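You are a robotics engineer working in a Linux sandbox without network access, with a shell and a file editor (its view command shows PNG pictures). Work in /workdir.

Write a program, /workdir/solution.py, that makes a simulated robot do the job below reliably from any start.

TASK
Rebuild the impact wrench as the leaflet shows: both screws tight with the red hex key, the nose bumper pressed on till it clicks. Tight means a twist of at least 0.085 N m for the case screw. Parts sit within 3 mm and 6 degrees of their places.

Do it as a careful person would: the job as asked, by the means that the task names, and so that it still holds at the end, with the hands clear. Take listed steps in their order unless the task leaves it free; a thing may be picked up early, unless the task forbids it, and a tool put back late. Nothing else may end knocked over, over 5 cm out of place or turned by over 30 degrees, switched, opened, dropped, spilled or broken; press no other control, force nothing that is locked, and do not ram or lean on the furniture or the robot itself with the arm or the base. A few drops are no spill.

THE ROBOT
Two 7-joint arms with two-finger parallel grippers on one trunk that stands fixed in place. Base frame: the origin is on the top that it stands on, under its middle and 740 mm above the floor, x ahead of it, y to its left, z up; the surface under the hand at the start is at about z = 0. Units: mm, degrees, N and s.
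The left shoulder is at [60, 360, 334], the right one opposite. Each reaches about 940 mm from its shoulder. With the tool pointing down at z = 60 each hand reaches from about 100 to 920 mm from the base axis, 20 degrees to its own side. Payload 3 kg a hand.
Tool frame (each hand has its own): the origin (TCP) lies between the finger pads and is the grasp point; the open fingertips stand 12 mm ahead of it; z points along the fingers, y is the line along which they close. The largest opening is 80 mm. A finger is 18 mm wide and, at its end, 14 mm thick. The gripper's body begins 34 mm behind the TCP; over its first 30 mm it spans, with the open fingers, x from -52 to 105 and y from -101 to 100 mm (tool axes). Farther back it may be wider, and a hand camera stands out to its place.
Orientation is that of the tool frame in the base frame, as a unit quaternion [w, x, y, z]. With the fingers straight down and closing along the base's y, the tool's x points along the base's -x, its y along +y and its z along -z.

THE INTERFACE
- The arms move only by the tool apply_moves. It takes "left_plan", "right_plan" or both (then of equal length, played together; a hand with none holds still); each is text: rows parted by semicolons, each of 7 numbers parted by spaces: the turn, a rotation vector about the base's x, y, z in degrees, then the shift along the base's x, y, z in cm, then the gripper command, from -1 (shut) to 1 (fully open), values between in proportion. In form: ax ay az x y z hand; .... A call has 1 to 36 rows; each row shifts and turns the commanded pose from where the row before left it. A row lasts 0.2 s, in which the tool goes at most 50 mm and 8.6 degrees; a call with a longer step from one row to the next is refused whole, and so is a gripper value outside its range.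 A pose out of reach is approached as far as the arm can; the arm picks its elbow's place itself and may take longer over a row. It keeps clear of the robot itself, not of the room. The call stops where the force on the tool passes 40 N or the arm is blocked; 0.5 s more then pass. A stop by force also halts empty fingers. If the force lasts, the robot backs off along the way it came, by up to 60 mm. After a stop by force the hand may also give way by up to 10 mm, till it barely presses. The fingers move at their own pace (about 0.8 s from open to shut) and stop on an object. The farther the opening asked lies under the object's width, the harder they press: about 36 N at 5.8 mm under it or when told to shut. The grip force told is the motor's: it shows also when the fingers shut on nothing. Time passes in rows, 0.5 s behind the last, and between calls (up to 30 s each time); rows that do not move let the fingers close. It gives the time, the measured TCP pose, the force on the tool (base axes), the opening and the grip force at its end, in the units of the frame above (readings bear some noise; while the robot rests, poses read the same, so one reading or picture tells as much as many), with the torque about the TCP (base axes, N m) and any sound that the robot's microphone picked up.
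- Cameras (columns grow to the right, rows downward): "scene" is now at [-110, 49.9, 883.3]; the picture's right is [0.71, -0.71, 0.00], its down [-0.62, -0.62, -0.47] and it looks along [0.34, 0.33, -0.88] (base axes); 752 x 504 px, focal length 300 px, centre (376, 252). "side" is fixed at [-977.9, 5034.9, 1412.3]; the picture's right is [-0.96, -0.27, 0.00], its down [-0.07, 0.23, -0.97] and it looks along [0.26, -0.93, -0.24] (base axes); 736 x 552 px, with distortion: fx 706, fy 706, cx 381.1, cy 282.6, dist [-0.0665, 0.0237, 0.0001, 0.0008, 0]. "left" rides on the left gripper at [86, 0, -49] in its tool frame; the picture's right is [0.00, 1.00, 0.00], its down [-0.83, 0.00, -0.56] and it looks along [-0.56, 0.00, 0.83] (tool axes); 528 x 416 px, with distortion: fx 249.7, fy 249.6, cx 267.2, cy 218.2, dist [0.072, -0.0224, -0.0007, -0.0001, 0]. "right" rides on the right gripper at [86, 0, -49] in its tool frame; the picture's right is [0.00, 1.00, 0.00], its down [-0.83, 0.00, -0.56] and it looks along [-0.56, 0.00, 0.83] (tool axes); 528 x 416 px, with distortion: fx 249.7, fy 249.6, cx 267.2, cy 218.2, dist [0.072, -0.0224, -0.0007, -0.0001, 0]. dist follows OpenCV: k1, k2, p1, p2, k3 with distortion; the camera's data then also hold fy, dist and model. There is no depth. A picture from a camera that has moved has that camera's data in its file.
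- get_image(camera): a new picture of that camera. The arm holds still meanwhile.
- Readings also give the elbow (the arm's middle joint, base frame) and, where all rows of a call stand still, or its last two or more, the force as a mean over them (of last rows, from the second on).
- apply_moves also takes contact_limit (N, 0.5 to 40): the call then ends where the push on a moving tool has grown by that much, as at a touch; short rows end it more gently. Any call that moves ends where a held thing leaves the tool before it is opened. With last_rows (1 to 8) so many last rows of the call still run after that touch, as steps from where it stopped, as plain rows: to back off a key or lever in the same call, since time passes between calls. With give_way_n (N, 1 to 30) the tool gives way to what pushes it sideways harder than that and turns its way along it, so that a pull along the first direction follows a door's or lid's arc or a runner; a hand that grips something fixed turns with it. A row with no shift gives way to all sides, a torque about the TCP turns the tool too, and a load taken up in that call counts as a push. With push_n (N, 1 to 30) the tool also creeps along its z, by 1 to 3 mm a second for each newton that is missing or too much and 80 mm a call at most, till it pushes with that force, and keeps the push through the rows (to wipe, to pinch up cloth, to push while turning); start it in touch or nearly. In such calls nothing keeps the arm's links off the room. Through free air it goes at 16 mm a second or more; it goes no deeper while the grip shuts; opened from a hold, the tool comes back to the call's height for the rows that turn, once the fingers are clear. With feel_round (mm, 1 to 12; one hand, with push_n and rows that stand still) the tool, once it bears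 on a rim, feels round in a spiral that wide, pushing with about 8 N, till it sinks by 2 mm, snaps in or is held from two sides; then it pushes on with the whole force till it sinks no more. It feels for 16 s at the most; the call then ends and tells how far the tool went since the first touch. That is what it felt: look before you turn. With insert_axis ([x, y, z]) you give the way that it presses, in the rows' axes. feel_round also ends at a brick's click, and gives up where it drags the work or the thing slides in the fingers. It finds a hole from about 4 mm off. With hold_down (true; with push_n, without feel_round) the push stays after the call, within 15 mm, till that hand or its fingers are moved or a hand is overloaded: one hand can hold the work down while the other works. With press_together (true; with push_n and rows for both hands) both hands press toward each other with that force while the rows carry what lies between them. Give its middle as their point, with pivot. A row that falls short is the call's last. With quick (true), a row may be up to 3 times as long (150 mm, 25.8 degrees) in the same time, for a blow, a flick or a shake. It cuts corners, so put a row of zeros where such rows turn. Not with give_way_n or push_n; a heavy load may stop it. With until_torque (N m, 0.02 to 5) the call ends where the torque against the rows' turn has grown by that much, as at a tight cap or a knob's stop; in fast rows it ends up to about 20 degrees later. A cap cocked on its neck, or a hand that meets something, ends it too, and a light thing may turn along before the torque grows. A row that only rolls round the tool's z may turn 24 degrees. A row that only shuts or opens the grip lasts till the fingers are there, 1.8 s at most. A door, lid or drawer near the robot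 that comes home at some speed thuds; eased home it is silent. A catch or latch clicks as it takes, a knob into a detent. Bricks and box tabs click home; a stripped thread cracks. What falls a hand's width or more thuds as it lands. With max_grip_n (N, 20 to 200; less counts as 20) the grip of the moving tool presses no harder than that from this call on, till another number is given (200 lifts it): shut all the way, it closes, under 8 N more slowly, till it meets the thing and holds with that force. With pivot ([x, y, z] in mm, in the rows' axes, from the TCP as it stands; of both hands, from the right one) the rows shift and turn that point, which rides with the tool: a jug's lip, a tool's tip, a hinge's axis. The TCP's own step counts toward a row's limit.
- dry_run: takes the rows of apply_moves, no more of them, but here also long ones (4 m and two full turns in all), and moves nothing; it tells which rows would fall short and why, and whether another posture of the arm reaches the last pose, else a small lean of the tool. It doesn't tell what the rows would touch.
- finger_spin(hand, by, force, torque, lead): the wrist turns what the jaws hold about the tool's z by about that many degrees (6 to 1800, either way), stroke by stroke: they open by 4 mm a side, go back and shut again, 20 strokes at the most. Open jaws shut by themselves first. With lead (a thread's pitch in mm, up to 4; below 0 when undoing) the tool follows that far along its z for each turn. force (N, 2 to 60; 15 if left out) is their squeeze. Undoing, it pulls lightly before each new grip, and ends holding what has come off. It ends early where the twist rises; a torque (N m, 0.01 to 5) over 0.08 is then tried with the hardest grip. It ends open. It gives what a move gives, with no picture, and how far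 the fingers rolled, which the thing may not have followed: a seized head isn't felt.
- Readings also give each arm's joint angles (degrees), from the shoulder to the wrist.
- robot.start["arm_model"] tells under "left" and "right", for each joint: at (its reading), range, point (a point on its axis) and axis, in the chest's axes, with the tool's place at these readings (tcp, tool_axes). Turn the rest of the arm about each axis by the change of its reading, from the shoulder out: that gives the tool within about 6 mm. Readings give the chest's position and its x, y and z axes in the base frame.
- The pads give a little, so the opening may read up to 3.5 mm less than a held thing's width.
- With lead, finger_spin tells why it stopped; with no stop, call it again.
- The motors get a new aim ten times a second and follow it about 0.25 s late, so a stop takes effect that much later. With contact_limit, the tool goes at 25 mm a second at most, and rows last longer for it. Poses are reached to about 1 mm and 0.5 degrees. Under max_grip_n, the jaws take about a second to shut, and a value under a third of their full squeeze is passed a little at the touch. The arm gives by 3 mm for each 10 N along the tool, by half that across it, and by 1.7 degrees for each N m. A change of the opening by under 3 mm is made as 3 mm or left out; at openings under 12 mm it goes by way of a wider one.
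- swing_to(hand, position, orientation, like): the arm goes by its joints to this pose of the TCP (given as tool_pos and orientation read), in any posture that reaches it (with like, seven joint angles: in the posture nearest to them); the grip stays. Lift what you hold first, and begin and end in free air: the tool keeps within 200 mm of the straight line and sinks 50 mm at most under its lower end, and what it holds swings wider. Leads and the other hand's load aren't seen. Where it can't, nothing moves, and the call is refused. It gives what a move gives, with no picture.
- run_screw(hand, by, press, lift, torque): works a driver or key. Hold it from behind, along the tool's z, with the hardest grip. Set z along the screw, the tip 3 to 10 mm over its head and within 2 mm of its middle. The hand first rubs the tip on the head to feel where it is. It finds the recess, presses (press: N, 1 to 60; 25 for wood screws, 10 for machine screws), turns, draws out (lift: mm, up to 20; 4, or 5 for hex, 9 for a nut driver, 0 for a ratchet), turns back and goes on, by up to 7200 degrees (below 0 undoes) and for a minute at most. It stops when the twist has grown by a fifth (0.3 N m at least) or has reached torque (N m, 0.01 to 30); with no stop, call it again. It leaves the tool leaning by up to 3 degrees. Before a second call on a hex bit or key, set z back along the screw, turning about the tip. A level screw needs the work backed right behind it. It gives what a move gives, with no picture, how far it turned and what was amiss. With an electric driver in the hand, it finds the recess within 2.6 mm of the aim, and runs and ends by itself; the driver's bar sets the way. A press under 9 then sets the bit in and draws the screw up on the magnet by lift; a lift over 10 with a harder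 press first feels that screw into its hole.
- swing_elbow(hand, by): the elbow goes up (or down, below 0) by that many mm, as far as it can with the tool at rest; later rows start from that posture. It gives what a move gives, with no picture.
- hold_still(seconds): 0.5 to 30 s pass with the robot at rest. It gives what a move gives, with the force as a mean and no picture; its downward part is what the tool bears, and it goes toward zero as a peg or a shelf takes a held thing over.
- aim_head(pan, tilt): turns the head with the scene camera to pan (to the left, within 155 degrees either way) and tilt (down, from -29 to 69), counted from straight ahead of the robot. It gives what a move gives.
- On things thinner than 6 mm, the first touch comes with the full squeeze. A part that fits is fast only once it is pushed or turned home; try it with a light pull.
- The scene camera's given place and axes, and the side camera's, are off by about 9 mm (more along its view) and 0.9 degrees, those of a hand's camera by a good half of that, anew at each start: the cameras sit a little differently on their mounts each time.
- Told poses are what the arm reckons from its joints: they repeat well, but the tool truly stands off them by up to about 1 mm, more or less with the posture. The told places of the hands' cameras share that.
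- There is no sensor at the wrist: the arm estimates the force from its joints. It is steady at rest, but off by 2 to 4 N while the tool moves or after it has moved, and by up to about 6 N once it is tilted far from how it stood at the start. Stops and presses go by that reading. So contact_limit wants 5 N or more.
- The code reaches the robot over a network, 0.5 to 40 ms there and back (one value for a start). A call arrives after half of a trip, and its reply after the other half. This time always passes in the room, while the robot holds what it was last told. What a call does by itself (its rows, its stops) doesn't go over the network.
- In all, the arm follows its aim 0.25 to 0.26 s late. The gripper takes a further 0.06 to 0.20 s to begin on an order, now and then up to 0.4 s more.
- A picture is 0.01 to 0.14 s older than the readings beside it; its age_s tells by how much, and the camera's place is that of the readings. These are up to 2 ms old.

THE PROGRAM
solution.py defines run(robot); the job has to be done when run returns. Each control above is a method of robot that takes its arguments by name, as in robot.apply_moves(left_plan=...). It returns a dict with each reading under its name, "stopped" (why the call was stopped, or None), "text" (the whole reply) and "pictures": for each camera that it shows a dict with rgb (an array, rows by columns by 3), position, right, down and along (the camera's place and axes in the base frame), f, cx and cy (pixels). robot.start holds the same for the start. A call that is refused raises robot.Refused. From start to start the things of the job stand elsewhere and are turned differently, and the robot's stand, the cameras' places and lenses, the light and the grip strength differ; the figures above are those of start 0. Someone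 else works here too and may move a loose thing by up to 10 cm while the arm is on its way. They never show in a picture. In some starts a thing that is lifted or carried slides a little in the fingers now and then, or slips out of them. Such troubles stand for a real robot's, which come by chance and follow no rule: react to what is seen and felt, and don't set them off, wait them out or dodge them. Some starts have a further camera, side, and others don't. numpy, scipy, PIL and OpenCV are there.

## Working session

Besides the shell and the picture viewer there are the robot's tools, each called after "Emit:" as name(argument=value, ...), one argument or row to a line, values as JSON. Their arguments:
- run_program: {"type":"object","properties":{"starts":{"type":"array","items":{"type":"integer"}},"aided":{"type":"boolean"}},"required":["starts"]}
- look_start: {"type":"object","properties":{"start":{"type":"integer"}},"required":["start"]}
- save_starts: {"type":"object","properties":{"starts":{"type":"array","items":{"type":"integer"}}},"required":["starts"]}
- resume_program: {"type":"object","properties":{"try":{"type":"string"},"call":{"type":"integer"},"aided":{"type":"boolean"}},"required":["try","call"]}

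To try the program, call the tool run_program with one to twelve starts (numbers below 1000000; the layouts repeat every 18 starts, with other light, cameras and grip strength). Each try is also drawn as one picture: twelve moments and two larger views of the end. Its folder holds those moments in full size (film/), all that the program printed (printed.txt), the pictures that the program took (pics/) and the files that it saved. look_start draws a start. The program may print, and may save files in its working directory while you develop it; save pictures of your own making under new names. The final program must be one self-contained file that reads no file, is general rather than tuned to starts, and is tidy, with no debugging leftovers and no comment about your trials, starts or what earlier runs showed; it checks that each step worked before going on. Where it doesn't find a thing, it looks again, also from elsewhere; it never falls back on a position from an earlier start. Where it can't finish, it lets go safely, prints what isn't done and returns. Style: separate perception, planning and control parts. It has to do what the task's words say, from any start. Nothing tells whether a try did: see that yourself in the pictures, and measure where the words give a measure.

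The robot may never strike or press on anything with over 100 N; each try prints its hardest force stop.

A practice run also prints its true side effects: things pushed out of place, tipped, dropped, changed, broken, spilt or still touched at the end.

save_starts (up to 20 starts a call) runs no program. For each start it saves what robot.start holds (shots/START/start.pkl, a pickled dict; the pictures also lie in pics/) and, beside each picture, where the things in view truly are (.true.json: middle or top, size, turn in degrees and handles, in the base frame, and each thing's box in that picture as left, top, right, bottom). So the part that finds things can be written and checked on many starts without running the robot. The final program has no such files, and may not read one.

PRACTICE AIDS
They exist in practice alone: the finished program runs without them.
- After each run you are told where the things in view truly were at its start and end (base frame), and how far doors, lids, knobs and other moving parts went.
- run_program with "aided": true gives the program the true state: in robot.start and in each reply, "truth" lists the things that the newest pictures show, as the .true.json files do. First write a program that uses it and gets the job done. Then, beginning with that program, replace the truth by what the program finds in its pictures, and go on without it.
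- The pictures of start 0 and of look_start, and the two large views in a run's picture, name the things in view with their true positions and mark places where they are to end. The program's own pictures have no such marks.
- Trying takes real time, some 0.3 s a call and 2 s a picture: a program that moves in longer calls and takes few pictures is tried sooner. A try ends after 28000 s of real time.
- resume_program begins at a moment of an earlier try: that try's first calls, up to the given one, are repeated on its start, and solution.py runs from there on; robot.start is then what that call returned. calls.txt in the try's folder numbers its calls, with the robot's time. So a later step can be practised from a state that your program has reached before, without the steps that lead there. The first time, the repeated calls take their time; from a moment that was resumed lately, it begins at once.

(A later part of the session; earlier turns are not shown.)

```bash
cd /workdir && cat src/b_parts.py
```

```text
# =============================================================================
# The parts of the job
# =============================================================================

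STEEL = Paint((-0.22, -0.34, -0.1), (-0.12, -0.19, 0.9))
SLATE = Paint((-0.23, -0.38, -0.9), (-0.12, -0.22, 0.0))
BLACK = Paint((-0.25, -0.35, -3.0), (0.05, 0.03, -0.65))
GREY = Paint((-0.25, -0.38, -3.0), (-0.04, -0.11, 0.9))
DULL = Paint((-0.25, -0.38, -3.0), (0.03, -0.02, -0.35))
PAPER = Paint((-0.2, -0.3, -0.2), (-0.08, -0.12, 0.8))
BRASS = Paint((-0.1, 0.25, -0.6), (0.12, 1.5, 0.8))
BLUE = Paint((-1.5, -1.5, -1.5), (-0.24, -0.48, 0.3))
TEAL = Paint((-0.42, -0.42, -1.0), (-0.26, -0.24, 0.2))
ORANGE = Paint((0.15, 0.05, -0.7), (0.5, 0.45, 0.6))
PURPLE = Paint((0.1, -1.0, -1.0), (0.5, -0.5, 0.2))
RED = Paint((0.3, -0.35, -2.5), (3.0, -0.02, 0.3))

PIN_RADIUS, PIN_BEARINGS, HOLE_RADIUS, DRIVE_WIDTH = 13.5, (0, 120, 240), 41.0, 12.6
PLATE_HEIGHT, BOARD_HEIGHT, RACK_HEIGHT = 70.0, 12.0, 46.0
PLATE_HOLES = (0, HOLE_RADIUS, -1), (0, -HOLE_RADIUS, -1)
KEY_HOLE, SCREW_HOLES = (0, 0, 4), ((0, 75, 4), (0, 125, 4))


def turned(tubes, rims, paint, inside, outside, flanks=()):
    """A round shape of tubes. Its edges and its patch of colour are level circles (radius, z)."""
    patch = Patch(paint, rings(*inside), rings(*outside))
    return Shape(tubes, [circle(radius, z) for radius, z in rims], flanks, [patch])


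def hammer_shape():
    body = Tube(25.8, 0, 20, 7.4)
    solids, edges = [body], [circle(25.6, 19.6), circle(7.4, 19.4), circle(25.8, 0.3)]
    for side in (0, 180):
        lug = np.array([14 * heading(side - 23.5)] + [25.3 * heading(side + a) for a in np.linspace(-23.5, 23.5, 5)]
                       + [14 * heading(side + 23.5)])[:, :2]
        solids.append(Prism(lug, 20, 27))
        edges += border(lug, 26.9)
    return Shape(solids, edges, [body], [Patch(STEEL, rings((12, 20), (21, 20)), rings((35, 12)))],
                 turns=range(-90, 90, 10))


def anvil_shape():
    wings, square = rectangle(5.5, 23.6), rectangle(DRIVE_WIDTH / 2, DRIVE_WIDTH / 2)
    collar, shaft = Tube(11, 0, 7.3), Tube(9.25, 7.3, 35.3)
    edges = border(wings, 7.3) + border(wings, 0.2) + border(square, 48.2) + uprights(square, 35.3, 48)
    edges += [circle(11, 0.2), circle(9.25, 35.3)]
    patch = Patch(BLACK, np.r_[lattice([0], [0], [5, 25, 42]), lattice([0], [-20, -13, 13, 20], [4])],
                  np.r_[lattice([-17, 17], [-17, 0, 17], [3]), lattice([0], [-31, 31], [3])])
    solids = [Prism(wings, 0, 7.3), Prism(square, 35.3, 49), collar, shaft]
    return Shape(solids, edges, [shaft], [patch], range(0, 180, 12), (-10, -5, 0, 5, 10))


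def drive_shape():
    """The end of the anvil that stands out of the case, in the anvil's frame."""
    square = rectangle(DRIVE_WIDTH / 2, DRIVE_WIDTH / 2)
    edges = border(square, 48.8) + uprights(square, 35.3, 48) + [circle(9.25, 35.3)]
    return Shape([Prism(square, 35.3, 49), Tube(9.25, 30, 35.3)], edges, turns=range(-45, 45, 5))


def case_shape():
    solids, flanks = [Tube(31, 0, 77), Tube(16, 77, 91, 10.2)], [Tube(31, 2, 70)]
    rims = (30.9, 76.9), (31.1, 73.1), (31, 1.2), (16, 79.5), (16.1, 90.6), (9.95, 91.1)
    edges = [circle(radius, z) for radius, z in rims]
    for side in (1, -1):
        at = (HOLE_RADIUS * side, 0)
        solids += [Tube(7.4, 0, 59.6, at=at), Prism(rectangle(6, 7.4, (35 * side, 0)), 0, 59.6)]
        edges += [circle(7.35, 59.9, at, (-90 * side, 180 - 90 * side)), circle(3.05, 59.4, at, count=24)]
        edges += [line((31 * side, y, 59.9), (*at[:1], y, 59.9)) for y in (7.35, -7.35)]
        flanks.append(Tube(7.35, 2, 56, at=at))
    patch = Patch(STEEL, rings((25, 78), (13, 90)), rings((50, 75)))
    return Shape(solids, edges, flanks, [patch], turns=range(-90, 90, 6))


def screw_shape():
    edges = [circle(4.65, 71.8), circle(4.7, 65.9), circle(2.75, 71.9), circle(2.6, 0.2)]
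    patch = Patch(BLACK, np.r_[lattice([0], [0], [69, 62, 55]), rings((2.5, 70), count=4)], rings((10, 70)))
    return Shape([Tube(4.9, 66, 71.8), Tube(2.9, 0, 66)], edges, [Tube(4.8, 66.5, 71.3), Tube(2.9, 1, 65)], [patch])


def key_shape():
    edges = [line((-33, y, 114.2), (33, y, 114.2), 20) for y in (7.05, -7.05)] + [circle(2.6, 0.2, count=40)]
    edges += [line((x, -4, z), (x, 4, z), 20) for x in (37.4, -37.4) for z in (115.3, 100.2)]
    patch = Patch(RED, lattice([0, -16, 16, -32, 32], [-2, 2], [112]),
                  np.r_[lattice([-25, 0, 25], [-17, 17], [112]), lattice([-47, 47], [0], [112])])
    return Shape([Prism(rectangle(37.6, 7.3), 100.2, 114.4), Tube(2.7, 0, 101)], edges, [Tube(2.85, 1, 80)], [patch],
                 range(0, 180, 10), (-6, -3, 0, 3, 6))


def plate_shape():
    """The motor's plate with its three pins and two screw holes; its top is at z = 0."""
    middle, ear = 33.8, 8.8
    spread = np.degrees(np.arccos((middle - ear) / HOLE_RADIUS))
    pins = [Tube(2.4, 0, 12, at=PIN_RADIUS * heading(angle)[:2]) for angle in PIN_BEARINGS]
    solids, edges = [Tube(5.2, 0, 10), Tube(middle, -8, 0)] + pins, []
    for side in (90, 270):
        hole = HOLE_RADIUS * heading(side)
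        solids.append(Tube(ear, -8, 0, 3.7, hole[:2]))
        edges += [circle(middle, -0.2, arc=(side + spread, side + 180 - spread)), circle(3.75, 0, hole[:2]),
                  circle(ear, -0.2, hole[:2], (side - spread, side + spread))]
        edges += [line(middle * heading(angle) - (0, 0, 0.2), hole + ear * heading(angle) - (0, 0, 0.2))
                  for angle in (side - spread, side + spread)]
    return Shape(solids, edges, turns=(-1, 0, 1))


def jig_shape():
    """The wrench's motor, grip and battery, clamped on their board, in the frame of the plate."""
    board = rectangle(110, 60, (60, 0))
    solids = [Prism(board, -70, -58), Tube(32, -58, -8), Prism(rectangle(56, 18, (78, 0)), -58, -21),
              Prism(rectangle(13, 8, (55, 0)), -58, -13), Prism(rectangle(13, 30, (145.5, 0)), -58, -8),
              Prism(rectangle(3, 23, (103, 0)), -58, -16), Prism(rectangle(3, 45, (103, 0)), -58, -52)]
    patches = [Patch(STEEL, rings((22, 0), (29, 0)), np.r_[rings((56, 0)), lattice([-41], [-15, 0, 15], [0])]),
               Patch(PURPLE, lattice([140, 151], [-22, 0, 22], [-8]), lattice([145], [-44, 44], [-8]))]
    edges = PLATE.curves + border(board, -58)
    return Shape(solids + PLATE.solids, edges, [], patches, range(0, 360, 8), range(-8, 9, 2))


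def rack_shape():
    """The block that holds the key and the screws, in the frame of the key's hole."""
    block = rectangle(18, 85, (0, 60))
    patches = [Patch(TEAL, lattice([11, -11], [10, -18, 40, 100, 138], [46]),
                     np.r_[lattice([-32, 32], [-10, 60, 130], [46]), lattice([-8, 8], [-37, 157], [46])]),
               Patch(RED, rings((2, 116), count=4), lattice([0], [120], [116]))]
    edges = border(block, 46) + [circle(4, 46, hole[:2]) for hole in (KEY_HOLE, *SCREW_HOLES)]
    return Shape([Prism(block, 0, 46), Prism(rectangle(12, 107, (0, 60)), 0, 6)], edges, [], patches,
                 range(0, 360, 6), range(-4, 5, 2))


def leaflet_shape():
    """The leaflet leans back from its foot; its frame is at the middle of that edge."""
    lean = np.array([[1, 0, 0], [0, 1, 0], [0.51, 0, 1]])
    across = [0, -200, -150, -100, -50, 50, 100, 150, 200]
    patches = [Patch(PAPER, lattice([0], across, [8, 20]) @ lean, lattice([-10, -22], across, [0])),
               Patch(PAPER, *(lattice([0], [-half, half], [8, 30, 60]) @ lean for half in (202, 222)))]
    steps = [Prism(rectangle(96.5 - 8.5 * step, 210, (96.5 + 8.5 * step, 0)), 0, 33.2 * (step + 1))
             for step in range(8)]
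    return Shape(steps, patches=patches, yaws=range(-30, 31, 2))


def pads_shape(gap):
    """The edges of the black finger pads that the hand's camera sees, in the tool frame."""
    runs = [((8.1, 2.5, 9.9), (8.1, 9, 9.9), 9), ((8.1, 9.7, 9), (8.1, 9.7, -5), 12),
            ((6, 8.1, -6), (-7, 8.1, -6), 12), ((-8.1, 1.5, -6), (-8.1, 7.5, -6), 8)]
    edges = [line(*(np.add(end, (0, gap / 2, 0)) * (1, side, 1) for end in ends), count)
             for *ends, count in runs for side in (1, -1)]
    return Shape([Tube(1, -100, -99)], edges)


def fingers_shape(gap):
    """What the fingers hide from the hand's camera, in the tool frame."""
    pieces = [(9, 0, 12, -10, 11), (10, 2, 18, -18, 8), (10, 6, 28, -28, -8), (10, 12, 40, -45, -20)]
    return Shape([Prism(rectangle(half_x, (outer - inner) / 2, (0, side * (gap + inner + outer) / 2)), low, high)
                  for half_x, inner, outer, low, high in pieces for side in (1, -1)])


PLATE = plate_shape()
JIG, RACK, LEAFLET, DRIVE = jig_shape(), rack_shape(), leaflet_shape(), drive_shape()
STAND = Shape([Tube(14, 0, 15), Prism(rectangle(12, 34), 0, 5)])


@dataclass(eq=False)
class Kind:
    """A kind of loose part. Its frame is at the middle of its foot."""
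    name: str
    shape: Shape
    width: float            # across the place where it is gripped
    floor: float            # how far above its foot the fingertips stay
    period: float = 0       # the turn after which it looks the same; 0 if it is round
    level: float = 0        # the height of its foot where it waits
    sunk: float = 0         # how deep it stands in its holder there
    turns: tuple = ()       # the only bearings from which it can be gripped, if there are such
    swing: float = 0        # how far it may swing between the pads
    hold: float = 0         # how far along its x it is gripped
    slide: float = 0        # how far off the middle of the pads it is best held
    creep: float = 1        # how readily it shifts between the pads in use
    proof: float = 0.76     # how well a picture has to match it to show that its seat is not empty
    part: "Kind" = None     # for a part that has fallen over, its kind when it is upright
    handy: bool = False     # whether one hand is enough to stand it up again

    def __post_init__(self):
        self.fallen, self.part = self.part is not None, self.part or self
        self.height = self.shape.corners[:, 2].max()
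        self.reach = self.shape.reach
        self.span = max(8, self.height / 4) if self.fallen else 5
        self.opening, self.release = self.width + (28 if len(self.turns) > 2 else 16), self.width + 8
        self.close_look = max(40, self.height + 12 - self.floor, self.sunk + 5)
        self.hovers = (max(120 - self.floor - self.level, self.close_look + 25), self.close_look + 25,
                       max(self.close_look, self.sunk + 20))


GEAR = Kind("planet gear",
            turned([Tube(7.8, 0, 9.7, 2.9)], [(2.5, 9.8), (7.55, 10.1)], BRASS, [(5, 9.5)], [(15, 5)]), 16.3, 1.5)
SPINDLE = Kind("ring gear spindle",
               turned([Tube(26.9, 0, 16.2), Tube(6.9, 16, 60.5), Tube(3.8, 60, 67.8)],
                      [(26.9, 16.2), (26.8, 1), (2.75, 68)],
                      SLATE, [(13, 16), (22, 16)], [(36, 8)], [Tube(6.8, 16, 60)]), 13.9, 36, swing=10)
SEAT = Kind("spring seat",
            turned([Tube(17.9, 0, 2.7), Tube(10.4, 2.7, 12, 7.4)], [(17.85, 2.6), (10.3, 12.3), (7.2, 11.8)],
                   STEEL, [(14.5, 3), (9, 12)], [(25, 2)]), 21.4, 5)
SPRING = Kind("hammer spring",
              turned([Tube(16.1, 0, 20.4, 13)], [(15.95, 20.4), (12.85, 20.3), (16, 3.15)],
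                     BLUE, [(14.5, 19), (14.5, 10)], [(25, 10)], [Tube(16, 2, 19)]), 33, 8)
HAMMER = Kind("striking hammer", hammer_shape(), 52, 3, 180)
ANVIL = Kind("square drive anvil", anvil_shape(), 18.4, 14, 180, swing=10)
WASHER = Kind("thrust washer",
              turned([Tube(17.8, 0, 3, 10.2)], [(17.7, 3.3), (10.2, 3.5)], ORANGE, [(14, 3)], [(24, 3), (4, 3)]),
              36, -3.5, level=12, sunk=4, swing=66)
CASE = Kind("hammer case", case_shape(), 32, 80.5, 180, swing=10)
SCREW = Kind("case screw", screw_shape(), 10, 63, level=4, sunk=42, swing=14, slide=3, proof=0.9)
KEY = Kind("red hex key", key_shape(), 15, 98, 180, level=4, sunk=42, turns=(0, 180), swing=10, creep=3)
BUMPER = Kind("nose bumper",
              turned([Tube(21.3, 0, 11.6, 16.4)], [(21.35, 11.6), (16.1, 12), (21.2, 1.8)],
                     BLACK, [(19, 11), (19, 3)], [(29, 6), (5, 3)], [Tube(21, 0, 11)]), 43, 1.5)
COUNTS = {GEAR: 3, SPINDLE: 1, SEAT: 1, SPRING: 1, HAMMER: 1, ANVIL: 1, WASHER: 1, CASE: 1, SCREW: 2, KEY: 1, BUMPER: 1}


def fallen(part, width, floor, shape, turns=(0, 180), handy=False):
    """The kind of a part as it lies after a fall."""
    return Kind(f"fallen {part.name}", shape, width, floor, 360 * bool(turns), turns=turns, part=part, handy=handy)


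def fallen_screw():
    patch = Patch(BLACK, lattice([0], [0], [36, 3, 14, 25, 47, 58, 69]),
                  np.r_[lattice([0], [-9, 9], [10, 35, 60]), lattice([0], [0], [-7, 79])])
    whole = Shape(SCREW.shape.solids, SCREW.shape.curves, SCREW.shape.flanks, [patch])
    return fallen(SCREW, 6, 0.7, Fallen(whole, 88.3, 0, (0, 0, 36), turns=(-3, 0, 3, 177, 180, 183)), ASKEW)


def fallen_keys():
    """The key lies flat, is propped on one end of its handle, or stands on its handle."""
    neck = Tube(5.6, 83, 96)
    edges = [line((-31, y, z), (31, y, z), 20) for y in (6, -6) for z in (97, 115)] + [circle(2.6, 0.2, count=16)]
    edges += [line((x, y, 101), (x, y, 112)) for x in (37.4, -37.4) for y in (7.1, -7.1)] + [circle(4.5, 82, count=16)]
    edges += [line((x, -4, z), (x, 4, z)) for x in (37.4, -37.4) for z in (98.5, 114.5)]
    whole = partial(Shape, [*KEY.shape.solids, neck], edges, [*KEY.shape.flanks, neck])
    flat = [Patch(DULL, lattice([0], [0], [65, 10, 25, 45, 78]), lattice([-10, 10], [0], [20, 45, 70])),
            Patch(RED, lattice([0, -15, 15, -32, 32], [0], [107]), lattice([-25, 25], [0], [88, 125]))]
    propped = [Patch(RED, lattice([-27, -34, -15, 0, 15], [0], [107]), lattice([-34], [-25, 25], [107])),
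               Patch(DULL, lattice([0], [0], [10, 25, 40, 55]), lattice([0], [-10, 10], [15, 45]))]
    headlong = [Patch(RED, np.r_[lattice([0], [5], [100]), lattice([-33, -20, 20, 33], [-3, 3], [101])],
                      lattice([-32, 32], [-14, 14], [105]))]
    return [fallen(KEY, 6, 1, Fallen(whole(flat), 90, 90, (0, 0, 65)), ASKEW),
            fallen(KEY, 15, 60, Fallen(whole(propped), 69.5, 0, (-27, 0, 107))),
            fallen(KEY, 6, 80, Fallen(whole(headlong), 180, 90, (0, 0, 0), turns=range(-8, 9, 2)))]


def fallen_spindle():
    solids = SPINDLE.shape.solids
    patch = Patch(GREY, np.r_[lattice([0, -18], [0, -18, 18], [8]), lattice([0], [0], [40, 50, 60])],
                  np.r_[lattice([0], [-35, 35], [8]), lattice([0], [-16, 16], [45, 60])])
    whole = Shape(solids, [circle(26.9, 16.2), circle(26.9, 0), circle(3.8, 67.8)], solids[:2], [patch])
    return fallen(SPINDLE, 54, 14, Fallen(whole, 115, 0, (0, 0, 8)))


def fallen_anvil():
    patch = Patch(BLACK, np.r_[lattice([0], [0], [20, 10, 30, 42]), lattice([0], [-20, -13, 13, 20], [4])],
                  np.r_[lattice([0], [-18, 18], [20, 30, 42]), lattice([0], [0], [-9, 57])])
    edges = ANVIL.shape.curves + uprights(rectangle(5.5, 23.6), 0, 7.3)
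    whole = Shape(ANVIL.shape.solids, edges, ANVIL.shape.flanks, [patch])
    shape = Fallen(whole, 93.6, 0, (0, 0, 24), range(0, 360, 6), range(-12, 13, 4), (-13, -6.5, 6.5, 13))
    return fallen(ANVIL, ANVIL.width, 1, shape, handy=True)


def fallen_case():
    """The case can roll till one of its ears meets the bench, so only its round edges count."""
    patch = Patch(GREY, np.r_[lattice([0], [0], [45, 5, 88]), lattice([-26, 26], [0], [6, 70])],
                  np.r_[lattice([-32, 32], [0], [92]), lattice([-20, 20], [0], [-22]), lattice([0], [0], [112])])
    whole = Shape(CASE.shape.solids, CASE.shape.curves[:6], [Tube(31, 2, 72), Tube(16, 78, 90)], [patch])
    shape = Fallen(whole, 90, 90, (0, 0, 45), range(0, 360, 15), range(0, 360, 6))
    return replace(fallen(CASE, CASE.width, 19, shape, handy=True), hold=44.5)


def on_its_rim(part, paint, radius, height, bore):
    """A round part that stands like a wheel."""
    tube, inner, outer = Tube(radius, 0, height, bore), 0.82 * radius, radius + 5.5
    inside = np.r_[lattice([-inner], [0], [height / 2]), lattice([0], [-inner, inner], [height / 2]),
                   lattice([-0.6 * radius], [-0.6 * radius, 0.6 * radius], [0.3 * height, 0.7 * height])]
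    outside = np.r_[lattice([0], [-outer, outer], [0.2 * height, 0.8 * height]),
                    lattice([-inner], [0], [-0.6 * radius, height + 0.6 * radius])]
    edges = [circle(rim, z) for rim in (radius, bore) for z in (0, height)]
    whole = Shape([tube], edges, [tube], [Patch(paint, inside, outside)])
    shape = Fallen(whole, 90, 0, (0, 0, height / 2), range(0, 180, 15), range(-30, 31, 6))
    return fallen(part, part.width, max(1, radius - 8.7), shape, handy=True)


def upside_down(part, radius, floor):
    """A steel part that shows the flat underside of its widest tube."""
    patch = Patch(GREY, rings((10, 0), (radius - 3, 0)), rings((radius + 8, 0)))
    whole = Shape(part.shape.solids, [circle(radius, 0.6), circle(7.4, 0.4)], part.shape.flanks, [patch])
    return fallen(part, 2 * radius, floor, Fallen(whole, 180, 0, (0, 0, 0), (0,), (0,)), ())


# The fingers turn a thin rod into line as they shut, so it can also be gripped askew.
ASKEW = (0, 180, 22, -22, 158, -158, 45, -45, 135, -135)
FALLEN = [fallen_screw(), *fallen_keys(), fallen_spindle(), fallen_anvil(), fallen_case(),
          on_its_rim(GEAR, BRASS, 7.95, 10, 2.6), on_its_rim(SPRING, BLUE, 15.9, 20.4, 13),
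          on_its_rim(HAMMER, GREY, 25.8, 20, 7.4), on_its_rim(BUMPER, BLACK, 21.3, 11.8, 16.2),
          upside_down(HAMMER, 25.8, 13), upside_down(SEAT, 17.9, 4)]
```

```bash
cd /workdir && cat src/c_eyes.py; cat dev/trace.py; cat dev/res.py; cat dev/ed.py; cat dev/x_cut.py; cat dev/lg.sh
```

```text
class Eyes:
    """Takes pictures with the hands' cameras, and keeps what is known of the bench up to date."""

    SURE = 0.33

    def __init__(self, link, bench):
        self.link, self.bench = link, bench
        self.cameras = {"left": Camera(), "right": Camera()}

    def look(self, hand):
        picture = self.link.call("get_image", camera=hand.side)["pictures"][hand.side]
        return View(picture, self.cameras[hand.side], hand.gap)

    @staticmethod
    def pads(view):
        return Sighting(view, pads_shape(view.gap), lambda values: inverse(view.camera_at(values)) @ view.tool)

    def place_camera(self, views):
        """Find where a camera sits from where it shows the finger pads, which are the same in all its views."""
        starts = [(0, 0, depth, 0, 0, roll) for depth in range(-32, 33) for roll in (-1, 0, 1)]
        start = best_overlay(self.pads(steady(views)), starts, square(16, 0.8))
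        sightings = [self.pads(view) for view in views]
        fit = fit_edges(sightings, start, (5, 5, 8, 0.3, 0.3, 0.5), np.zeros(6), (4, 3, 2, 1.5, 1.5))
        if fit.match < 0.6:
            raise Trouble("a hand's camera does not show its fingers")
        views[0].source.offset = fit.values

    def true_camera(self, views):
        """Find how a camera is turned from pictures of the plate, taken all round one upright axis."""
        camera, plate = views[0].source, self.bench.plate
        seen = [measure(view, PLATE, plate, [], 7, (-2, 0, 2))[0] for view in views]

        def place(view, values):
            return inverse(view.camera_at(values)) @ nudged(plate, values[6:])

        sightings = [Sighting(view, PLATE, partial(place, view), view.screens) for view in views]
        sightings.append(self.pads(views[0]))
        sigmas, prior = (5, 5, 8, 0.6, 0.6, 0.6, 5, 5, 0.4, 0.01, 0.01, 2), np.zeros(12)
        start = np.r_[camera.offset, np.mean([where[:3, 3] for where in seen], 0) - plate[:3, 3], 0, 0, 0]
        fit = fit_edges(sightings, start, sigmas, prior, (6, 5, 4, 3, 2, 1.5, 1.5))
        if fit.match < 0.5:
            return False
        camera.offset = fit.values[:6]
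        self.bench.fixtures[JIG] = nudged(plate, fit.values[6:] * (1, 1, 0, 0, 0, 1))
        return True

    def find_fixtures(self, views):
        """Find the jig, the rack and the leaflet. Whether all three are known now."""
        for shape, level in ((JIG, PLATE_HEIGHT), (RACK, 0), (LEAFLET, 0)):
            found = [judge(views, shape, guess, [], 12, shape.turns) for guess in likely_poses(views, shape, level, 2)]
            where, merit = max(found, key=lambda entry: entry[1], default=(None, 0))
            if merit > self.SURE:
                self.bench.fixtures[shape] = where
        return all(shape in self.bench.fixtures for shape in (JIG, RACK, LEAFLET))

    def guesses(self, views, kind, area):
        """The poses at which parts of a kind may stand. One that has been carried may have dropped on a fixture."""
        bench, count = self.bench, COUNTS[kind.part] + 3
        poses = likely_poses(views, kind.shape, kind.level, count, area)
        if kind is WASHER and STAND in bench.fixtures:
            poses = [where for where in poses if apart(where, bench.fixtures[STAND]) < 6]
            poses += likely_poses(views, kind.shape, 0, 2, area)
        if kind in (SCREW, KEY):
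            holes = moved(bench.fixtures[RACK], SCREW_HOLES if kind is SCREW else [KEY_HOLE, *SCREW_HOLES])
            return [standing(hole, yaw_of(min(poses, key=lambda where: length(where[:3, 3] - hole))))
                    for hole in holes if poses]
        fixtures = Room(bench.ROBOT_FEET + [column for shape, where in bench.fixtures.items() if shape is not STAND
                                            for column in shape.columns(where)])
        for level in (BOARD_HEIGHT, RACK_HEIGHT) if kind.part in bench.carried else ():
            poses += [where for where in likely_poses(views, kind.shape, level, count, area)
                      if fixtures.distance(where[:3, 3] - (0, 0, 1)) < 0]
        return [where for where in poses if fixtures.distance(where[:3, 3] + (0, 0, 4)) > 3]

    def is_gone(self, views, thing):
        """Whether the pictures show the place of a thing from above, and show it empty."""
        top = moved(thing.pose, thing.kind.shape.patches[0].inside)
        screens = self.bench.screens(thing.pose, thing)

        def is_clear(eye):
            return not any(shape.hides(moved(inverse(where), top), moved(inverse(where), eye)).any()
                           for shape, where in screens)

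        above = [view for view in views if apart(view.camera, thing.pose) < view.camera[2, 3] - top[0, 2]]
        showing = [view for view in above if view.shows(top).all() and is_clear(view.camera[:3, 3])]
        return bool(showing) and paint_share(showing, thing.kind.shape.patches[0].paint, top)[0] < 0.2

    def merit_needed(self, views, kind, where):
        """How sure a find has to be: more so if it is one too many, or in a place that has misled before."""
        if min(length(view.camera[:3, 3] - where[:3, 3]) for view in views) > 520:
            return 1
        if kind.part not in self.bench.missing():
            return 1 if kind.fallen else 0.5
        doubts = sum(thing.kind is kind and apart(where, thing.pose) < 15 for thing in self.bench.doubted)
        return self.SURE + 0.06 * (kind.fallen + doubts)

    def take_stock(self, views, area=BENCH):
        """Forget the loose parts that are not where they were, and add those that stand in new places.

        Gives the poses at which a part that is still missing may be, the likeliest first.
        """
        bench, found, leads = self.bench, [], []
        bench.things = [thing for thing in bench.things if thing.fitted or not self.is_gone(views, thing)]
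        fitted = [thing.kind for thing in bench.fitted()]
        kinds = [kind for kind, count in COUNTS.items() if fitted.count(kind) < count]
        for kind in kinds + [kind for kind in FALLEN if kind.part in bench.carried and kind.part in bench.missing()]:
            for guess in self.guesses(views, kind, area):
                if all(apart(guess, thing.pose) > 8 for thing in bench.things):
                    where, merit = judge(views, kind.shape, guess, bench.screens(guess), kind.span, kind.shape.turns)
                    found.append((where, merit, kind))
        for where, merit, kind in sorted(found, key=lambda entry: -entry[1]):
            if any(apart(where, thing.pose) < (kind.width + thing.kind.width) / 2 - 2 for thing in bench.things):
                continue
            if merit > self.merit_needed(views, kind, where):
                bench.things.append(Thing(kind, where))
            elif merit > 0.2 and all(apart(where, lead) > 50 for _, lead in leads):
                leads.append((kind.part, where))
        return [where for kind, where in leads if kind in bench.missing()]

    def find(self, hand, thing, others=False):
        """Look where a loose thing is, and at the others round it if asked. Whether it is still there."""
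        view, shape = self.look(hand), thing.kind.shape
        turns = shape.turns if thing.kind.fallen else (-5, 0, 5) if thing.kind.period else (0,)
        screens = self.bench.screens(thing.pose, thing)
        where, match = measure(view, shape, thing.pose, screens, thing.kind.span, turns, by_colour=True)
        colour = colour_match([view], shape, where[None, :3, 3], yaw_of(where))[0]
        if match * (0.5 + colour) > 0.38:
            thing.pose = view.trusted(thing.pose, where)
        else:
            self.bench.doubt(thing)
        if others or thing not in self.bench.things:
            self.take_stock([view], thing.pose[:2, 3] + [[-150], [150]])
        return thing in self.bench.things

    @staticmethod
    def held(view, load, screens=()):
        return Sighting(view, load.kind.shape, lambda values: inverse(view.camera) @ view.tool @ load.place(values),
                        [*view.screens, *screens])

    def correct_grip(self, view, hand):
        """Find how the held thing lies between the fingers: about as it was taken, unless it has slid or swung."""
        load, kind = hand.load, hand.load.kind
        sighting = self.held(view, load, self.bench.screens(view.tool))
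        sigmas = (0.5 * kind.creep, 0.4, 1.5, 0.4, kind.creep if kind.swing else 0.3, 1.0 if kind.period else 0.01)
        fit = fit_edges([sighting], load.slide, sigmas, np.zeros(6))
        swings = [(0, 0, 0, 0, swing, 0) for swing in np.arange(-kind.swing, kind.swing + 1, 2)]
        aside = np.arange(-4, 4.1) if kind.swing else (-1, -0.5, 0, 0.5, 1)
        start = best_overlay(sighting, swings, lattice(aside, [0], np.arange(-4 if kind.swing else -1, 9, 0.5)))
        slid = fit_edges([sighting], start, sigmas, start * (bool(kind.swing), 0, 1, 0, 1, 0))
        if slid.match > max(0.4, fit.match + 0.08) and slid.support > 1.25 * fit.support:
            hand.load = Load(load.thing, load.place(slid.values))
            return slid
        if fit.match > 0.3:
            load.slide = fit.values
        return fit

    def refind_grip(self, views, hand):
        """Find anew how a long thing lies in the fingers, from pictures in which it has different backgrounds."""
        sighting = self.held(steady(views), hand.load)
        shifts, sigmas = lattice(np.arange(-5, 6), [0], np.arange(-4, 10, 0.5)), (1.5, 0.4, 1.5, 1, 2, 1)
        starts = [best_overlay(sighting, [(0, 0, 0, roll, swing, 0) for roll in (-4, -2, 0, 2, 4)], shifts)
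                  for swing in range(-20, 21, 2)]
        fit = max((fit_edges([sighting], start, sigmas) for start in [hand.load.slide, *starts]),
                  key=lambda fit: fit.support - length(fit.values[:3]))
        if fit.match > 0.4:
            hand.load = Load(hand.load.thing, hand.load.place(fit.values))
        return fit

    def drift(self, view, landmark, screens):
        """The small move from where a landmark was thought to be to where this view shows it.

        The plate is fixed and was measured about as well before, so it counts half.
        """
        shape, where = landmark
        others = [(thing.kind.shape, thing.pose) for thing in self.bench.fitted() if thing.kind.shape is not shape]
        seen, match = measure(view, shape, where, screens + others, 4, (-1, 0, 1), 0.7)
        share = 0 if match < 0.3 else 0.5 if shape is PLATE else 1
        return nudged(where, share * np.roll(way_between(where, seen), 3) * (1, 1, 0, 0, 0, 1)) @ inverse(where)

    def aim(self, hand, goal, landmark):
        """The pose of the tool that puts the held thing at its goal."""
        view = self.look(hand)
        self.correct_grip(view, hand)
        if landmark:
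            goal = self.drift(view, landmark, [(hand.load.kind.shape, view.tool @ inverse(hand.load.grip))]) @ goal
        return goal @ hand.load.grip

    def seated(self, hand, kind, where):
        """The pose of a part if it is seen near a pose on the motor, upright and fully down, else None."""
        turns = (-8, -4, 0, 4, 8) if kind.period else (0,)
        view, patch = self.look(hand), kind.shape.patches[0]
        seen, match = measure(view, kind.shape, where, self.bench.screens(where), 2.4, turns, 1, 1.5)
        colour = paint_share([view], patch.paint, moved(seen, patch.inside))[0]
        if match * (1 + colour) > kind.proof and abs(seen[2, 3] - where[2, 3]) < 2.5 and tilt_of(seen) < 5:
            return standing((*seen[:2, 3], where[2, 3]), yaw_of(seen))
        return None

    def follow(self, hand, thing):
        """Look where a fitted part has got to. Whether it is seen."""
        screens = self.bench.screens(thing.pose, thing)
        seen, match = measure(self.look(hand), thing.kind.shape, thing.pose, screens, 6, range(-30, 31, 3), 0.7)
        if match > 0.45:
            thing.pose = standing((*seen[:2, 3], thing.pose[2, 3]), yaw_of(seen))
        return match > 0.45

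    def drive(self, hand, where):
        """The pose near a guess at which the anvil's square drive is seen, or None."""
        seen, match = measure(self.look(hand), DRIVE, where, [], 4, DRIVE.turns, 1)
        return seen if match > 0.45 else None

# ---- development only: logging
import pickle,time,functools
np.set_printoptions(precision=1,suppress=True,linewidth=170)
LOG=open('log.txt','w'); STATE=dict(n=0,tag='',depth=0,t=0)
def log(*a): print('%6.1f'%STATE['t'],'  '*STATE['depth'],*a,file=LOG,flush=True)
def brief(x):
    if isinstance(x,np.ndarray) and x.shape==(4,4): return '<%.1f %.1f %.1f y%.1f t%.1f>'%(*x[:3,3],yaw_of(x),min(tilt_of(x),180-tilt_of(x)))
    if isinstance(x,Thing): return x.kind.name.split()[-1]+brief(x.pose)
    if isinstance(x,Kind): return x.name
    if isinstance(x,Hand): return x.side
    if isinstance(x,Reach): return 'Reach(%s %s hover%.0f c%.0f q%s)'%(x.side,brief(x.tool),length(x.hover[:3,3]-x.tool[:3,3]),x.cost,x.joints.round())
    if isinstance(x,Seat): return 'seat'+brief(x.pose)
    if isinstance(x,Shape): return 'shape'
    if isinstance(x,dict): return 'reply'
    if isinstance(x,(list,tuple)): return '['+' '.join(map(brief,x))+']'
    if isinstance(x,float): return '%.2f'%x
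    return str(x)[:90]
def traced(cls,*names):
    for name in names:
        def wrap(f,name=name):
            def g(self,*a,**k):
                log('>',name,*map(brief,a)); STATE['depth']+=1; old=STATE['tag']; STATE['tag']=name+''.join('_'+x.kind.name.split()[-1] for x in [(y.load and y.load.thing) if isinstance(y,Hand) else y for y in a] if isinstance(x,Thing))[:12]
                try: r=f(self,*a,**k)
                except Exception as e: log('!!',name,repr(e)); raise
                finally: STATE['depth']-=1; STATE['tag']=old
                if r is not None: log('<',name,brief(r))
                return r
            return g
        if hasattr(cls,name): setattr(cls,name,wrap(getattr(cls,name)))
_call=Link.call
def call(self,name,**k):
    STATE['n']+=1
    try: r=_call(self,name,**k)
    except Exception as e: log('#%d'%STATE['n'],name,'REFUSED',str(e)[:300]); raise
    R=self.readings; STATE['t']=R['time']
    side=k.get('hand') or ('left' if 'left_plan' in k else 'right' if 'right_plan' in k else None)
    if name=='get_image':
        d={a:b for a,b in R.items() if a not in('pictures',)}; d['pic']=r['pictures'][k['camera']]; d['cam']=k['camera']; d.update(STATE.get('extra',lambda:{})())
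        pickle.dump(d,open('%04d_%s.pkl'%(STATE['n'],STATE['tag']),'wb'))
    elif name=='dry_run':
        if 'short' in r['text']: log('#%d dry'%STATE['n'],r['text'][:260].replace('\n',' | '))
    elif side:
        rest=[l for l in r['text'].split('\n') if not l.startswith(('chest','head','left_','right_','time','left m','right m','left j','right j'))]
        w,x,y,z=R[side+'_orientation']; T=pose(R[side+'_tool_pos'],Rotation.from_quat([x,y,z,w]).as_rotvec(degrees=True))
        log('#%d'%STATE['n'],name[:5],side[0],brief(T),'F',np.array(R[side+'_contact_force']),'gap',R[side+'_finger_gap'],{a:b for a,b in k.items() if a not in('hand','left_plan','right_plan','position','orientation','like','insert_axis')} or '',
            'dq%.0f'%np.abs(np.array(k['like'])-R[side+'_joint angles']).max() if 'like' in k else '',' | '.join(rest).replace('the force on the tool changed by as much as was asked','TOUCH').split('; the commanded pose')[0][:500])
    return r
Link.call=call
traced(Mover,'take','shove','rake','grasp','make_room','set_down','bring','insert','let_go','draw_out','put','lay_down','pass_over','take_fallen','stand_up')
traced(Worker,'fit','tighten','return_key','survey','calibrate','search','press_bumper','true_anvil','true_case','fit_screw')
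traced(Eyes,'find','aim','seated','drive','follow')
KINDS={k.name:k for k in COUNTS}
def truth_of(kind,where):
    T=[t for t in STATE['link'].readings.get('truth',[]) if t['name']==kind.name]
    if not T: return ''
    c=moved(where,(0,0,kind.height/2)); t=min(T,key=lambda t:length(c-t['centre']))
    return 'err%s yaw%.0f tilt%.0f'%(c-t['centre'],wrapped(yaw_of(where)-t['yaw'],180)*bool(kind.period),t['tilt'])
def wrapf(name,after):
    f=globals()[name]
    def g(*a,**k):
        r=f(*a,**k); after(r,*a,**k); return r
    globals()[name]=g
def wrapm(cls,name,after):
    f=getattr(cls,name)
    def g(*a,**k):
        r=f(*a,**k); after(r,*a,**k); return r
    setattr(cls,name,g)
NAMES={k.shape:k for k in COUNTS}
def _m(r,view,shape,guess,*a,**k):
    if not STATE.get('quiet'): log('measure',NAMES[shape].name if shape in NAMES else 'fixture','m%.2f'%r[1],np.roll(way_between(guess,r[0]),3),truth_of(NAMES[shape],r[0]) if shape in NAMES else brief(r[0]))
wrapf('measure',_m)
wrapm(Eyes,'correct_grip',lambda f,e,view,hand:log('grip m%.2f'%f.match,f.values,truth_of(hand.load.kind,view.tool@inverse(hand.load.grip))))
wrapm(Eyes,'refind_grip',lambda f,e,views,hand:log('REGRIP m%.2f'%f.match,f.values,truth_of(hand.load.kind,views[-1].tool@inverse(hand.load.grip))))
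wrapm(Eyes,'true_camera',lambda r,e,views:log('camera',r,views[0].source.offset,brief(e.bench.plate)))
_stock=Eyes.take_stock
def stock(self,*a):
    old=list(self.bench.things); STATE['quiet']=True; r=_stock(self,*a); STATE['quiet']=False
    for t in old:
        if t not in self.bench.things: log('STOCK -',brief(t))
    for t in self.bench.things:
        if t not in old: log('STOCK +',brief(t),truth_of(t.kind,t.pose) if old else '')
    if r: log('LEADS',brief(r))
    return r
Eyes.take_stock=stock
_init=Worker.__init__
def init(w,robot):
    _init(w,robot); STATE['link']=w.link; STATE['w']=w
    STATE['extra']=lambda:dict(things=[(t.kind.name,t.pose.copy(),t.fitted) for t in w.bench.things],held={s:(h.load.kind.name,h.load.grip.copy(),copy(h.load.thing.pose)) for s,h in w.hands.items() if h.load},
        fixtures={n:w.bench.fixtures[globals()[n]] for n in ('JIG','RACK','LEAFLET','STAND') if globals()[n] in w.bench.fixtures},cams={s:(c.offset.copy(),c.wood) for s,c in w.eyes.cameras.items()})
Worker.__init__=init
for _c in (Trouble,Gone):
    def _i(self,*a,_o=_c.__init__): _o(self,*a); type(self) is Refusal or print('t%.0f #%d'%(STATE['t'],STATE['n']),type(self).__name__,self)
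    _c.__init__=_i

def true_thing(kind,where):
    T=[t for t in STATE['link'].readings.get('truth',[]) if t['name']==kind.name]
    c=moved(where,(0,0,kind.height/2))
    return min(T,key=lambda t:length(c-t['centre'])) if T else None
def _lined(target,w,hand,seat,*_):
    kind=hand.load.kind; t=true_thing(kind,hand.held_pose); v=STATE.get('view'); y0=STATE.get('y0')
    if t and seat.landmark and seat.base is not RACK and y0 is not None:
        err=moved(v.tool@inverse(hand.load.grip),(0,0,kind.height/2))-t['centre']; goal=target@inverse(hand.load.grip)
        spots=[np.array((285,y0,0))+d for d in ([PIN_RADIUS*heading(a) for a in PIN_BEARINGS] if kind is GEAR else [(0,41,0),(0,-41,0)] if kind in(SCREW,KEY) else [(0,0,0)])]
        miss=min(((goal[:3,3]-err-s)[:2] for s in spots),key=length); R=target[:2,:2]
        log('MISS',kind.name.split()[-1],hand.side[0],'%.2f'%length(miss),'tool %.2f %.2f'%tuple(R.T@miss),'grip %.2f %.2f'%tuple(R.T@-err[:2]),'tilt %.1f'%t['tilt'])
wrapm(Mover,'line_up',_lined)
def _looked(v,e,hand):
    STATE['view']=v
    for t in STATE['link'].readings.get('truth',[]):
        if t['name']=='thrust washer' and 'y0' not in STATE: STATE['y0']=round((t['centre'][1]+125)/50)*50
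wrapm(Eyes,'look',_looked)

wrapm(Planner,'level_way',lambda r,p,hand,way:log('LEVEL',r and len(r),len(way),'dq%.0f'%np.abs(way[-1]-hand.joints).max()))
wrapm(Planner,'way',lambda r,p,hand,joints:hand.load and log('WAY',len(r),(joints-hand.joints).round()))
# res.py pkl first_step [last_step]: writes dev/x_res.py, a run() that starts from the logged state
import sys,glob,pickle,base64
d=pickle.load(open(glob.glob('/workdir/runs/'+sys.argv[1]+'*.pkl')[0],'rb'))
s=base64.b64encode(pickle.dumps({k:d[k] for k in('things','held','fixtures','cams')})).decode()
open('/workdir/dev/x_res.py','w').write('''
import base64
_D=pickle.loads(base64.b64decode(%r))
def _restore(w):
    for s,(o,wood) in _D['cams'].items(): w.eyes.cameras[s].offset=o; w.eyes.cameras[s].wood=wood
    w.bench.fixtures={globals()[n]:p for n,p in _D['fixtures'].items()}
    w.bench.things=[Thing(KINDS[n],p,f) for n,p,f in _D['things']]
    for s,(n,g,p) in _D['held'].items(): w.hands[s].load=Load(Thing(KINDS[n],p),inverse(g)); w.hands[s].opening=0
    w.bench.carried={t.kind for t in w.bench.fitted()}|set(w.bench.missing()); STATE['y0']=round(w.bench.plate[1,3]/50)*50
_steps=Worker.steps
Worker.steps=lambda w:(_restore(w),_steps(w)[%s:%s])[1]
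'''%(s,sys.argv[2],sys.argv[3] if len(sys.argv)>3 else ''))
V='/workdir/src/c_vision.py'; Y='/workdir/src/c_eyes.py'; W='/workdir/src/f_work.py'; C='/workdir/src/e_ctrl.py'; P='/workdir/src/d_plan.py'; B='/workdir/src/b_parts.py'; S='/workdir/src/b_shapes.py'; A='/workdir/src/a_head.py'; T='/workdir/dev/trace.py'
def sub(f,a,b,n=1):
    s=open(f).read(); assert s.count(a)>=1,(f,a); open(f,'w').write(s.replace(a,b) if n==0 else s.replace(a,b,n))
def span(f,a,z,b):
    """replace from a up to (not including) z; z None = to the end"""
    s=open(f).read(); i=s.index(a); j=len(s) if z is None else s.index(z,i+1); open(f,'w').write(s[:i]+b+s[j:])

class _Cut(BaseException): pass
_c2=Link.call
def _call2(self,name,**k):
    if STATE['t']>1500: raise _Cut()
    return _c2(self,name,**k)
Link.call=_call2
_run=run
def run(robot):
    try: _run(robot)
    except _Cut: print('cut')
#!/bin/bash
# lg.sh run t0 t1 [width]
grep -v -e '> park' -e swing -e '> aim' -e '< aim' -e '> find' -e '< find' -e '< take' -e '< grasp' -e '> bring' -e '< bring' -e '> insert' -e '< insert' -e 'let_go' -e '> seated' -e '< seated' -e '> take' -e '!! take' -e '!! fit' /workdir/runs/$1*/log.txt | awk -v a=${2:-0} -v b=${3:-99999} '$1>=a && $1<=b' | sed -e "s/'contact_limit'/cl/; s/  */ /g; s/'push_n'/push/; s/'feel_round'/feel/; s/the [a-z]* tool went since the first touch/went/; s/stopped in row [0-9]* ([a-z]* hand)//; s/apply //; s/measure /M /; s/\.0\b//g; s/\. / /g; s/stops so far: [0-9]*, the hardest at [0-9]* N//; s/{'by.*15}//; s/^ //; s/^\([0-9]*\)\.[0-9]/\1/; s/-0\([] >]\)/0\1/g; s/\[ /[/g; s/: TOUCH/T/" | cut -c1-${4:-170}
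```

```bash
cd /workdir && ls runs/060_start148 | head; cat runs/060_start148/printed.txt; wc -l runs/060_start148/calls.txt; sed -n 170,215p runs/060_start148/calls.txt | cut -c1-200; ls runs/060_start148/pics | head -100 | tr '\n' ' '
```

```text
calls.txt
film
film.png
pics
printed.txt
solution.py
Stopped because there is no room for the hand round the hammer spring. Not done: fit a hammer spring; fit a striking hammer; fit a square drive anvil; fit a thrust washer; fit a hammer case; fit a case screw; fit a case screw; tighten a case screw; tighten a case screw; put the key back; press the nose bumper on; check the anvil.
728 runs/060_start148/calls.txt
170 248.9 s apply_moves
171 250.0 s apply_moves
172 250.9 s apply_moves
173 250.9 s dry_run
174 252.0 s apply_moves
175 252.0 s get_image
176 255.4 s swing_to
177 258.6 s swing_to
178 259.4 s swing_to
179 260.5 s apply_moves
180 260.5 s get_image
181 262.9 s apply_moves
182 262.9 s get_image
183 262.9 s dry_run
184 265.2 s apply_moves
185 266.5 s apply_moves
186 267.2 s apply_moves
187 267.2 s dry_run
188 268.9 s apply_moves
189 269.0 s dry_run
190 270.3 s apply_moves
191 271.8 s apply_moves
192 274.1 s swing_to
193 276.1 s swing_to
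194 277.4 s apply_moves
195 277.4 s get_image
196 287.7 s get_image
197 288.6 s swing_to
198 290.2 s swing_to
199 292.3 s swing_to
200 293.9 s swing_to
201 295.4 s swing_to
202 297.6 s swing_to
203 299.6 s swing_to
204 299.6 s get_image
205 304.6 s swing_to
206 304.6 s get_image
207 307.1 s swing_to
208 308.6 s apply_moves
209 308.6 s get_image
210 311.1 s swing_to
211 311.1 s get_image
212 314.1 s swing_to
213 314.1 s get_image
214 317.0 s swing_to
215 317.0 s get_image
000_left.json 000_left.png 000_right.json 000_right.png 000_scene.json 000_scene.png 000_side.json 000_side.png 005_left.json 005_left.png 007_left.json 007_left.png 010_left.json 010_left.png 012_left.json 012_left.png 022_right.json 022_right.png 024_right.json 024_right.png 027_right.json 027_right.png 029_right.json 029_right.png 032_right.json 032_right.png 034_right.json 034_right.png 037_right.json 037_right.png 043_left.json 043_left.png 046_left.json 046_left.png 048_left.json 048_left.png 052_left.json 052_left.png 054_left.json 054_left.png 067_left.json 067_left.png 069_left.json 069_left.png 077_left.json 077_left.png 081_left.json 081_left.png 083_left.json 083_left.png 096_left.json 096_left.png 098_left.json 098_left.png 106_left.json 106_left.png 112_left.json 112_left.png 114_left.json 114_left.png 127_left.json 127_left.png 129_left.json 129_left.png 137_left.json 137_left.png 147_right.json 147_right.png 149_right.json 149_right.png 163_right.json 163_right.png 166_right.json 166_right.png 173_right.json 173_right.png 177_right.json 177_right.png 179_right.json 179_right.png 192_right.json 192_right.png 194_right.json 194_right.png 202_right.json 202_right.png 207_right.json 207_right.png 209_right.json 209_right.png 223_right.json 223_right.png 224_left.json 224_left.png 233_left.json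 233_left.png 236_left.json 236_left.png 239_left.json 239_left.png 
```

```bash
cd /workdir && cat dev/t64.py; cat dev/pre.py; cat dev/x_slip.py; ls runs/059_start144 | head -30; ls runs/058_start135 | head; ls runs/055_start135 | head -3
```

```text
exec(open('/workdir/dev/pre.py').read())
def show(Pl,th,lifts):
    for lift in lifts:
        n=0
        for sh in Pl.shoves(th,lift):
            t=time.time(); r=Pl.shoving(th,sh,lift)
            if r: print(' ',lift,sh.round(),(r.side,r.tool[:3,3].round(),round(yaw_of(r.tool)),round(180-tilt_of(r.tool)),round(r.cost)),'%.1fs'%(time.time()-t)); n+=1
            if n==2: break
def rake(Pl,th):
    key=Pl.bench.loose(KEY)[0]
    for sh in Pl.shoves(th):
        t=time.time(); st=Pl.raking(th,sh); r=st and Pl.taking(key,st)
        print('  rake',sh.round(),st and (st.pose[:3,3].round(),st.pose[:3,2].round(2)),r and (r.side,round(r.cost)),'%.1fs'%(time.time()-t))
        if r: break
Pl,Bn,v,H=planner_at('runs/055_start135/0253_search.pkl')
kind=[k for k in FALLEN if k.part is ANVIL][0]
th=Thing(kind,standing((116.8,273.2,0),-155.6)); Bn.things=[t for t in Bn.things if t.kind.part is not ANVIL]+[th]
print('anvil'); show(Pl,th,(60,)); rake(Pl,th)
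for kind,p in ((SPRING,(157,338)),(GEAR,(135,320)),(GEAR,(141,-360)),(BUMPER,(95,262))):
    Bn.things.remove(th); th=Thing(kind,standing((*p,0))); Bn.things.append(th); print(kind.name,p); rake(Pl,th)
Pl,Bn,v,H=planner_at('runs/059_start144/0533_search.pkl')
th=Thing(FALLEN[1],standing((258.8,15.8,0),107)); Bn.things.append(th); print('key'); show(Pl,th,(0,60))
for f in ('src/a_head.py','src/b_shapes.py','src/b_parts.py','src/c_vision.py','src/c_eyes.py','src/d_plan.py','dev/vis.py'): exec(open('/workdir/'+f).read())
KINDS={k.name:k for k in COUNTS}
def tpose(t): return standing((*t['centre'][:2],t['foot_top_z'][0]),t['yaw'] if KINDS[t['name']].period else 0)
def truths(V):
    T={}
    for v in V:
        for t in v.d.get('truth',[]):
            if not any(length(np.subtract(t['centre'],o['centre']))<5 for o in T.setdefault(t['name'],[])): T[t['name']].append(t)
    return T
exec(open('/workdir/dev/vis2.py').read())
KINDS.update({k.name:k for k in FALLEN[::-1]})

# development: open the fingers on the way to the seat, once for each listed kind
_todo=[SPINDLE,HAMMER,SCREW,KEY,KEY]
_bring=Mover.bring
def bring(self,hand,seat):
    k=hand.load.kind
    if k in _todo and hand.load.thing.pose is not None and seat.base is not RACK:
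        _todo.remove(k); rng=np.random.default_rng(STATE['n'])
        for s in self.planner.free_places(hand.side,hand.load.thing):
            reach=self.planner.hovering([hand.side],raised(s.pose,k.floor+12+120))
            if reach: break
        self.go(reach); d=heading(rng.uniform(0,360))
        hand.glide(hand.pose@pose(turn=(0,rng.uniform(25,45),0))); hand.glide(shifted(hand.pose,-50*d)); hand.load=None
        rows='; '.join('0 0 0 %.2f %.2f 0 %.2f'%(2.5*d[0],2.5*d[1],np.clip((k.width+6)/40-1,-1,1)) for _ in range(5))
        self.link.call('apply_moves',**{hand.side+'_plan':rows}); hand.opening=k.width+6
        raise Gone(k,hand.pose)
    return _bring(self,hand,seat)
Mover.bring=bring
0005_survey.pkl
0007_survey.pkl
0009_survey.pkl
0011_survey.pkl
0019_survey.pkl
0021_survey.pkl
0023_survey.pkl
0025_survey.pkl
0027_calibrate.pkl
0029_calibrate.pkl
0031_calibrate.pkl
0037_calibrate.pkl
0039_calibrate.pkl
0041_calibrate.pkl
0049_find_gear.pkl
0051_find_gear.pkl
0062_aim_gear.pkl
0064_aim_gear.pkl
0071_seated.pkl
0074_find_gear.pkl
0076_find_gear.pkl
0088_aim_gear.pkl
0090_aim_gear.pkl
0097_seated.pkl
0104_find_gear.pkl
0106_find_gear.pkl
0124_aim_gear.pkl
0126_aim_gear.pkl
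0130_insert_gear.pkl
0136_seated.pkl
0001_seated.pkl
0003_seated.pkl
0005_seated.pkl
0011_search.pkl
0013_search.pkl
0015_search.pkl
0017_search.pkl
0025_search.pkl
0027_search.pkl
0029_search.pkl
0004_survey.pkl
0006_survey.pkl
0008_survey.pkl
```

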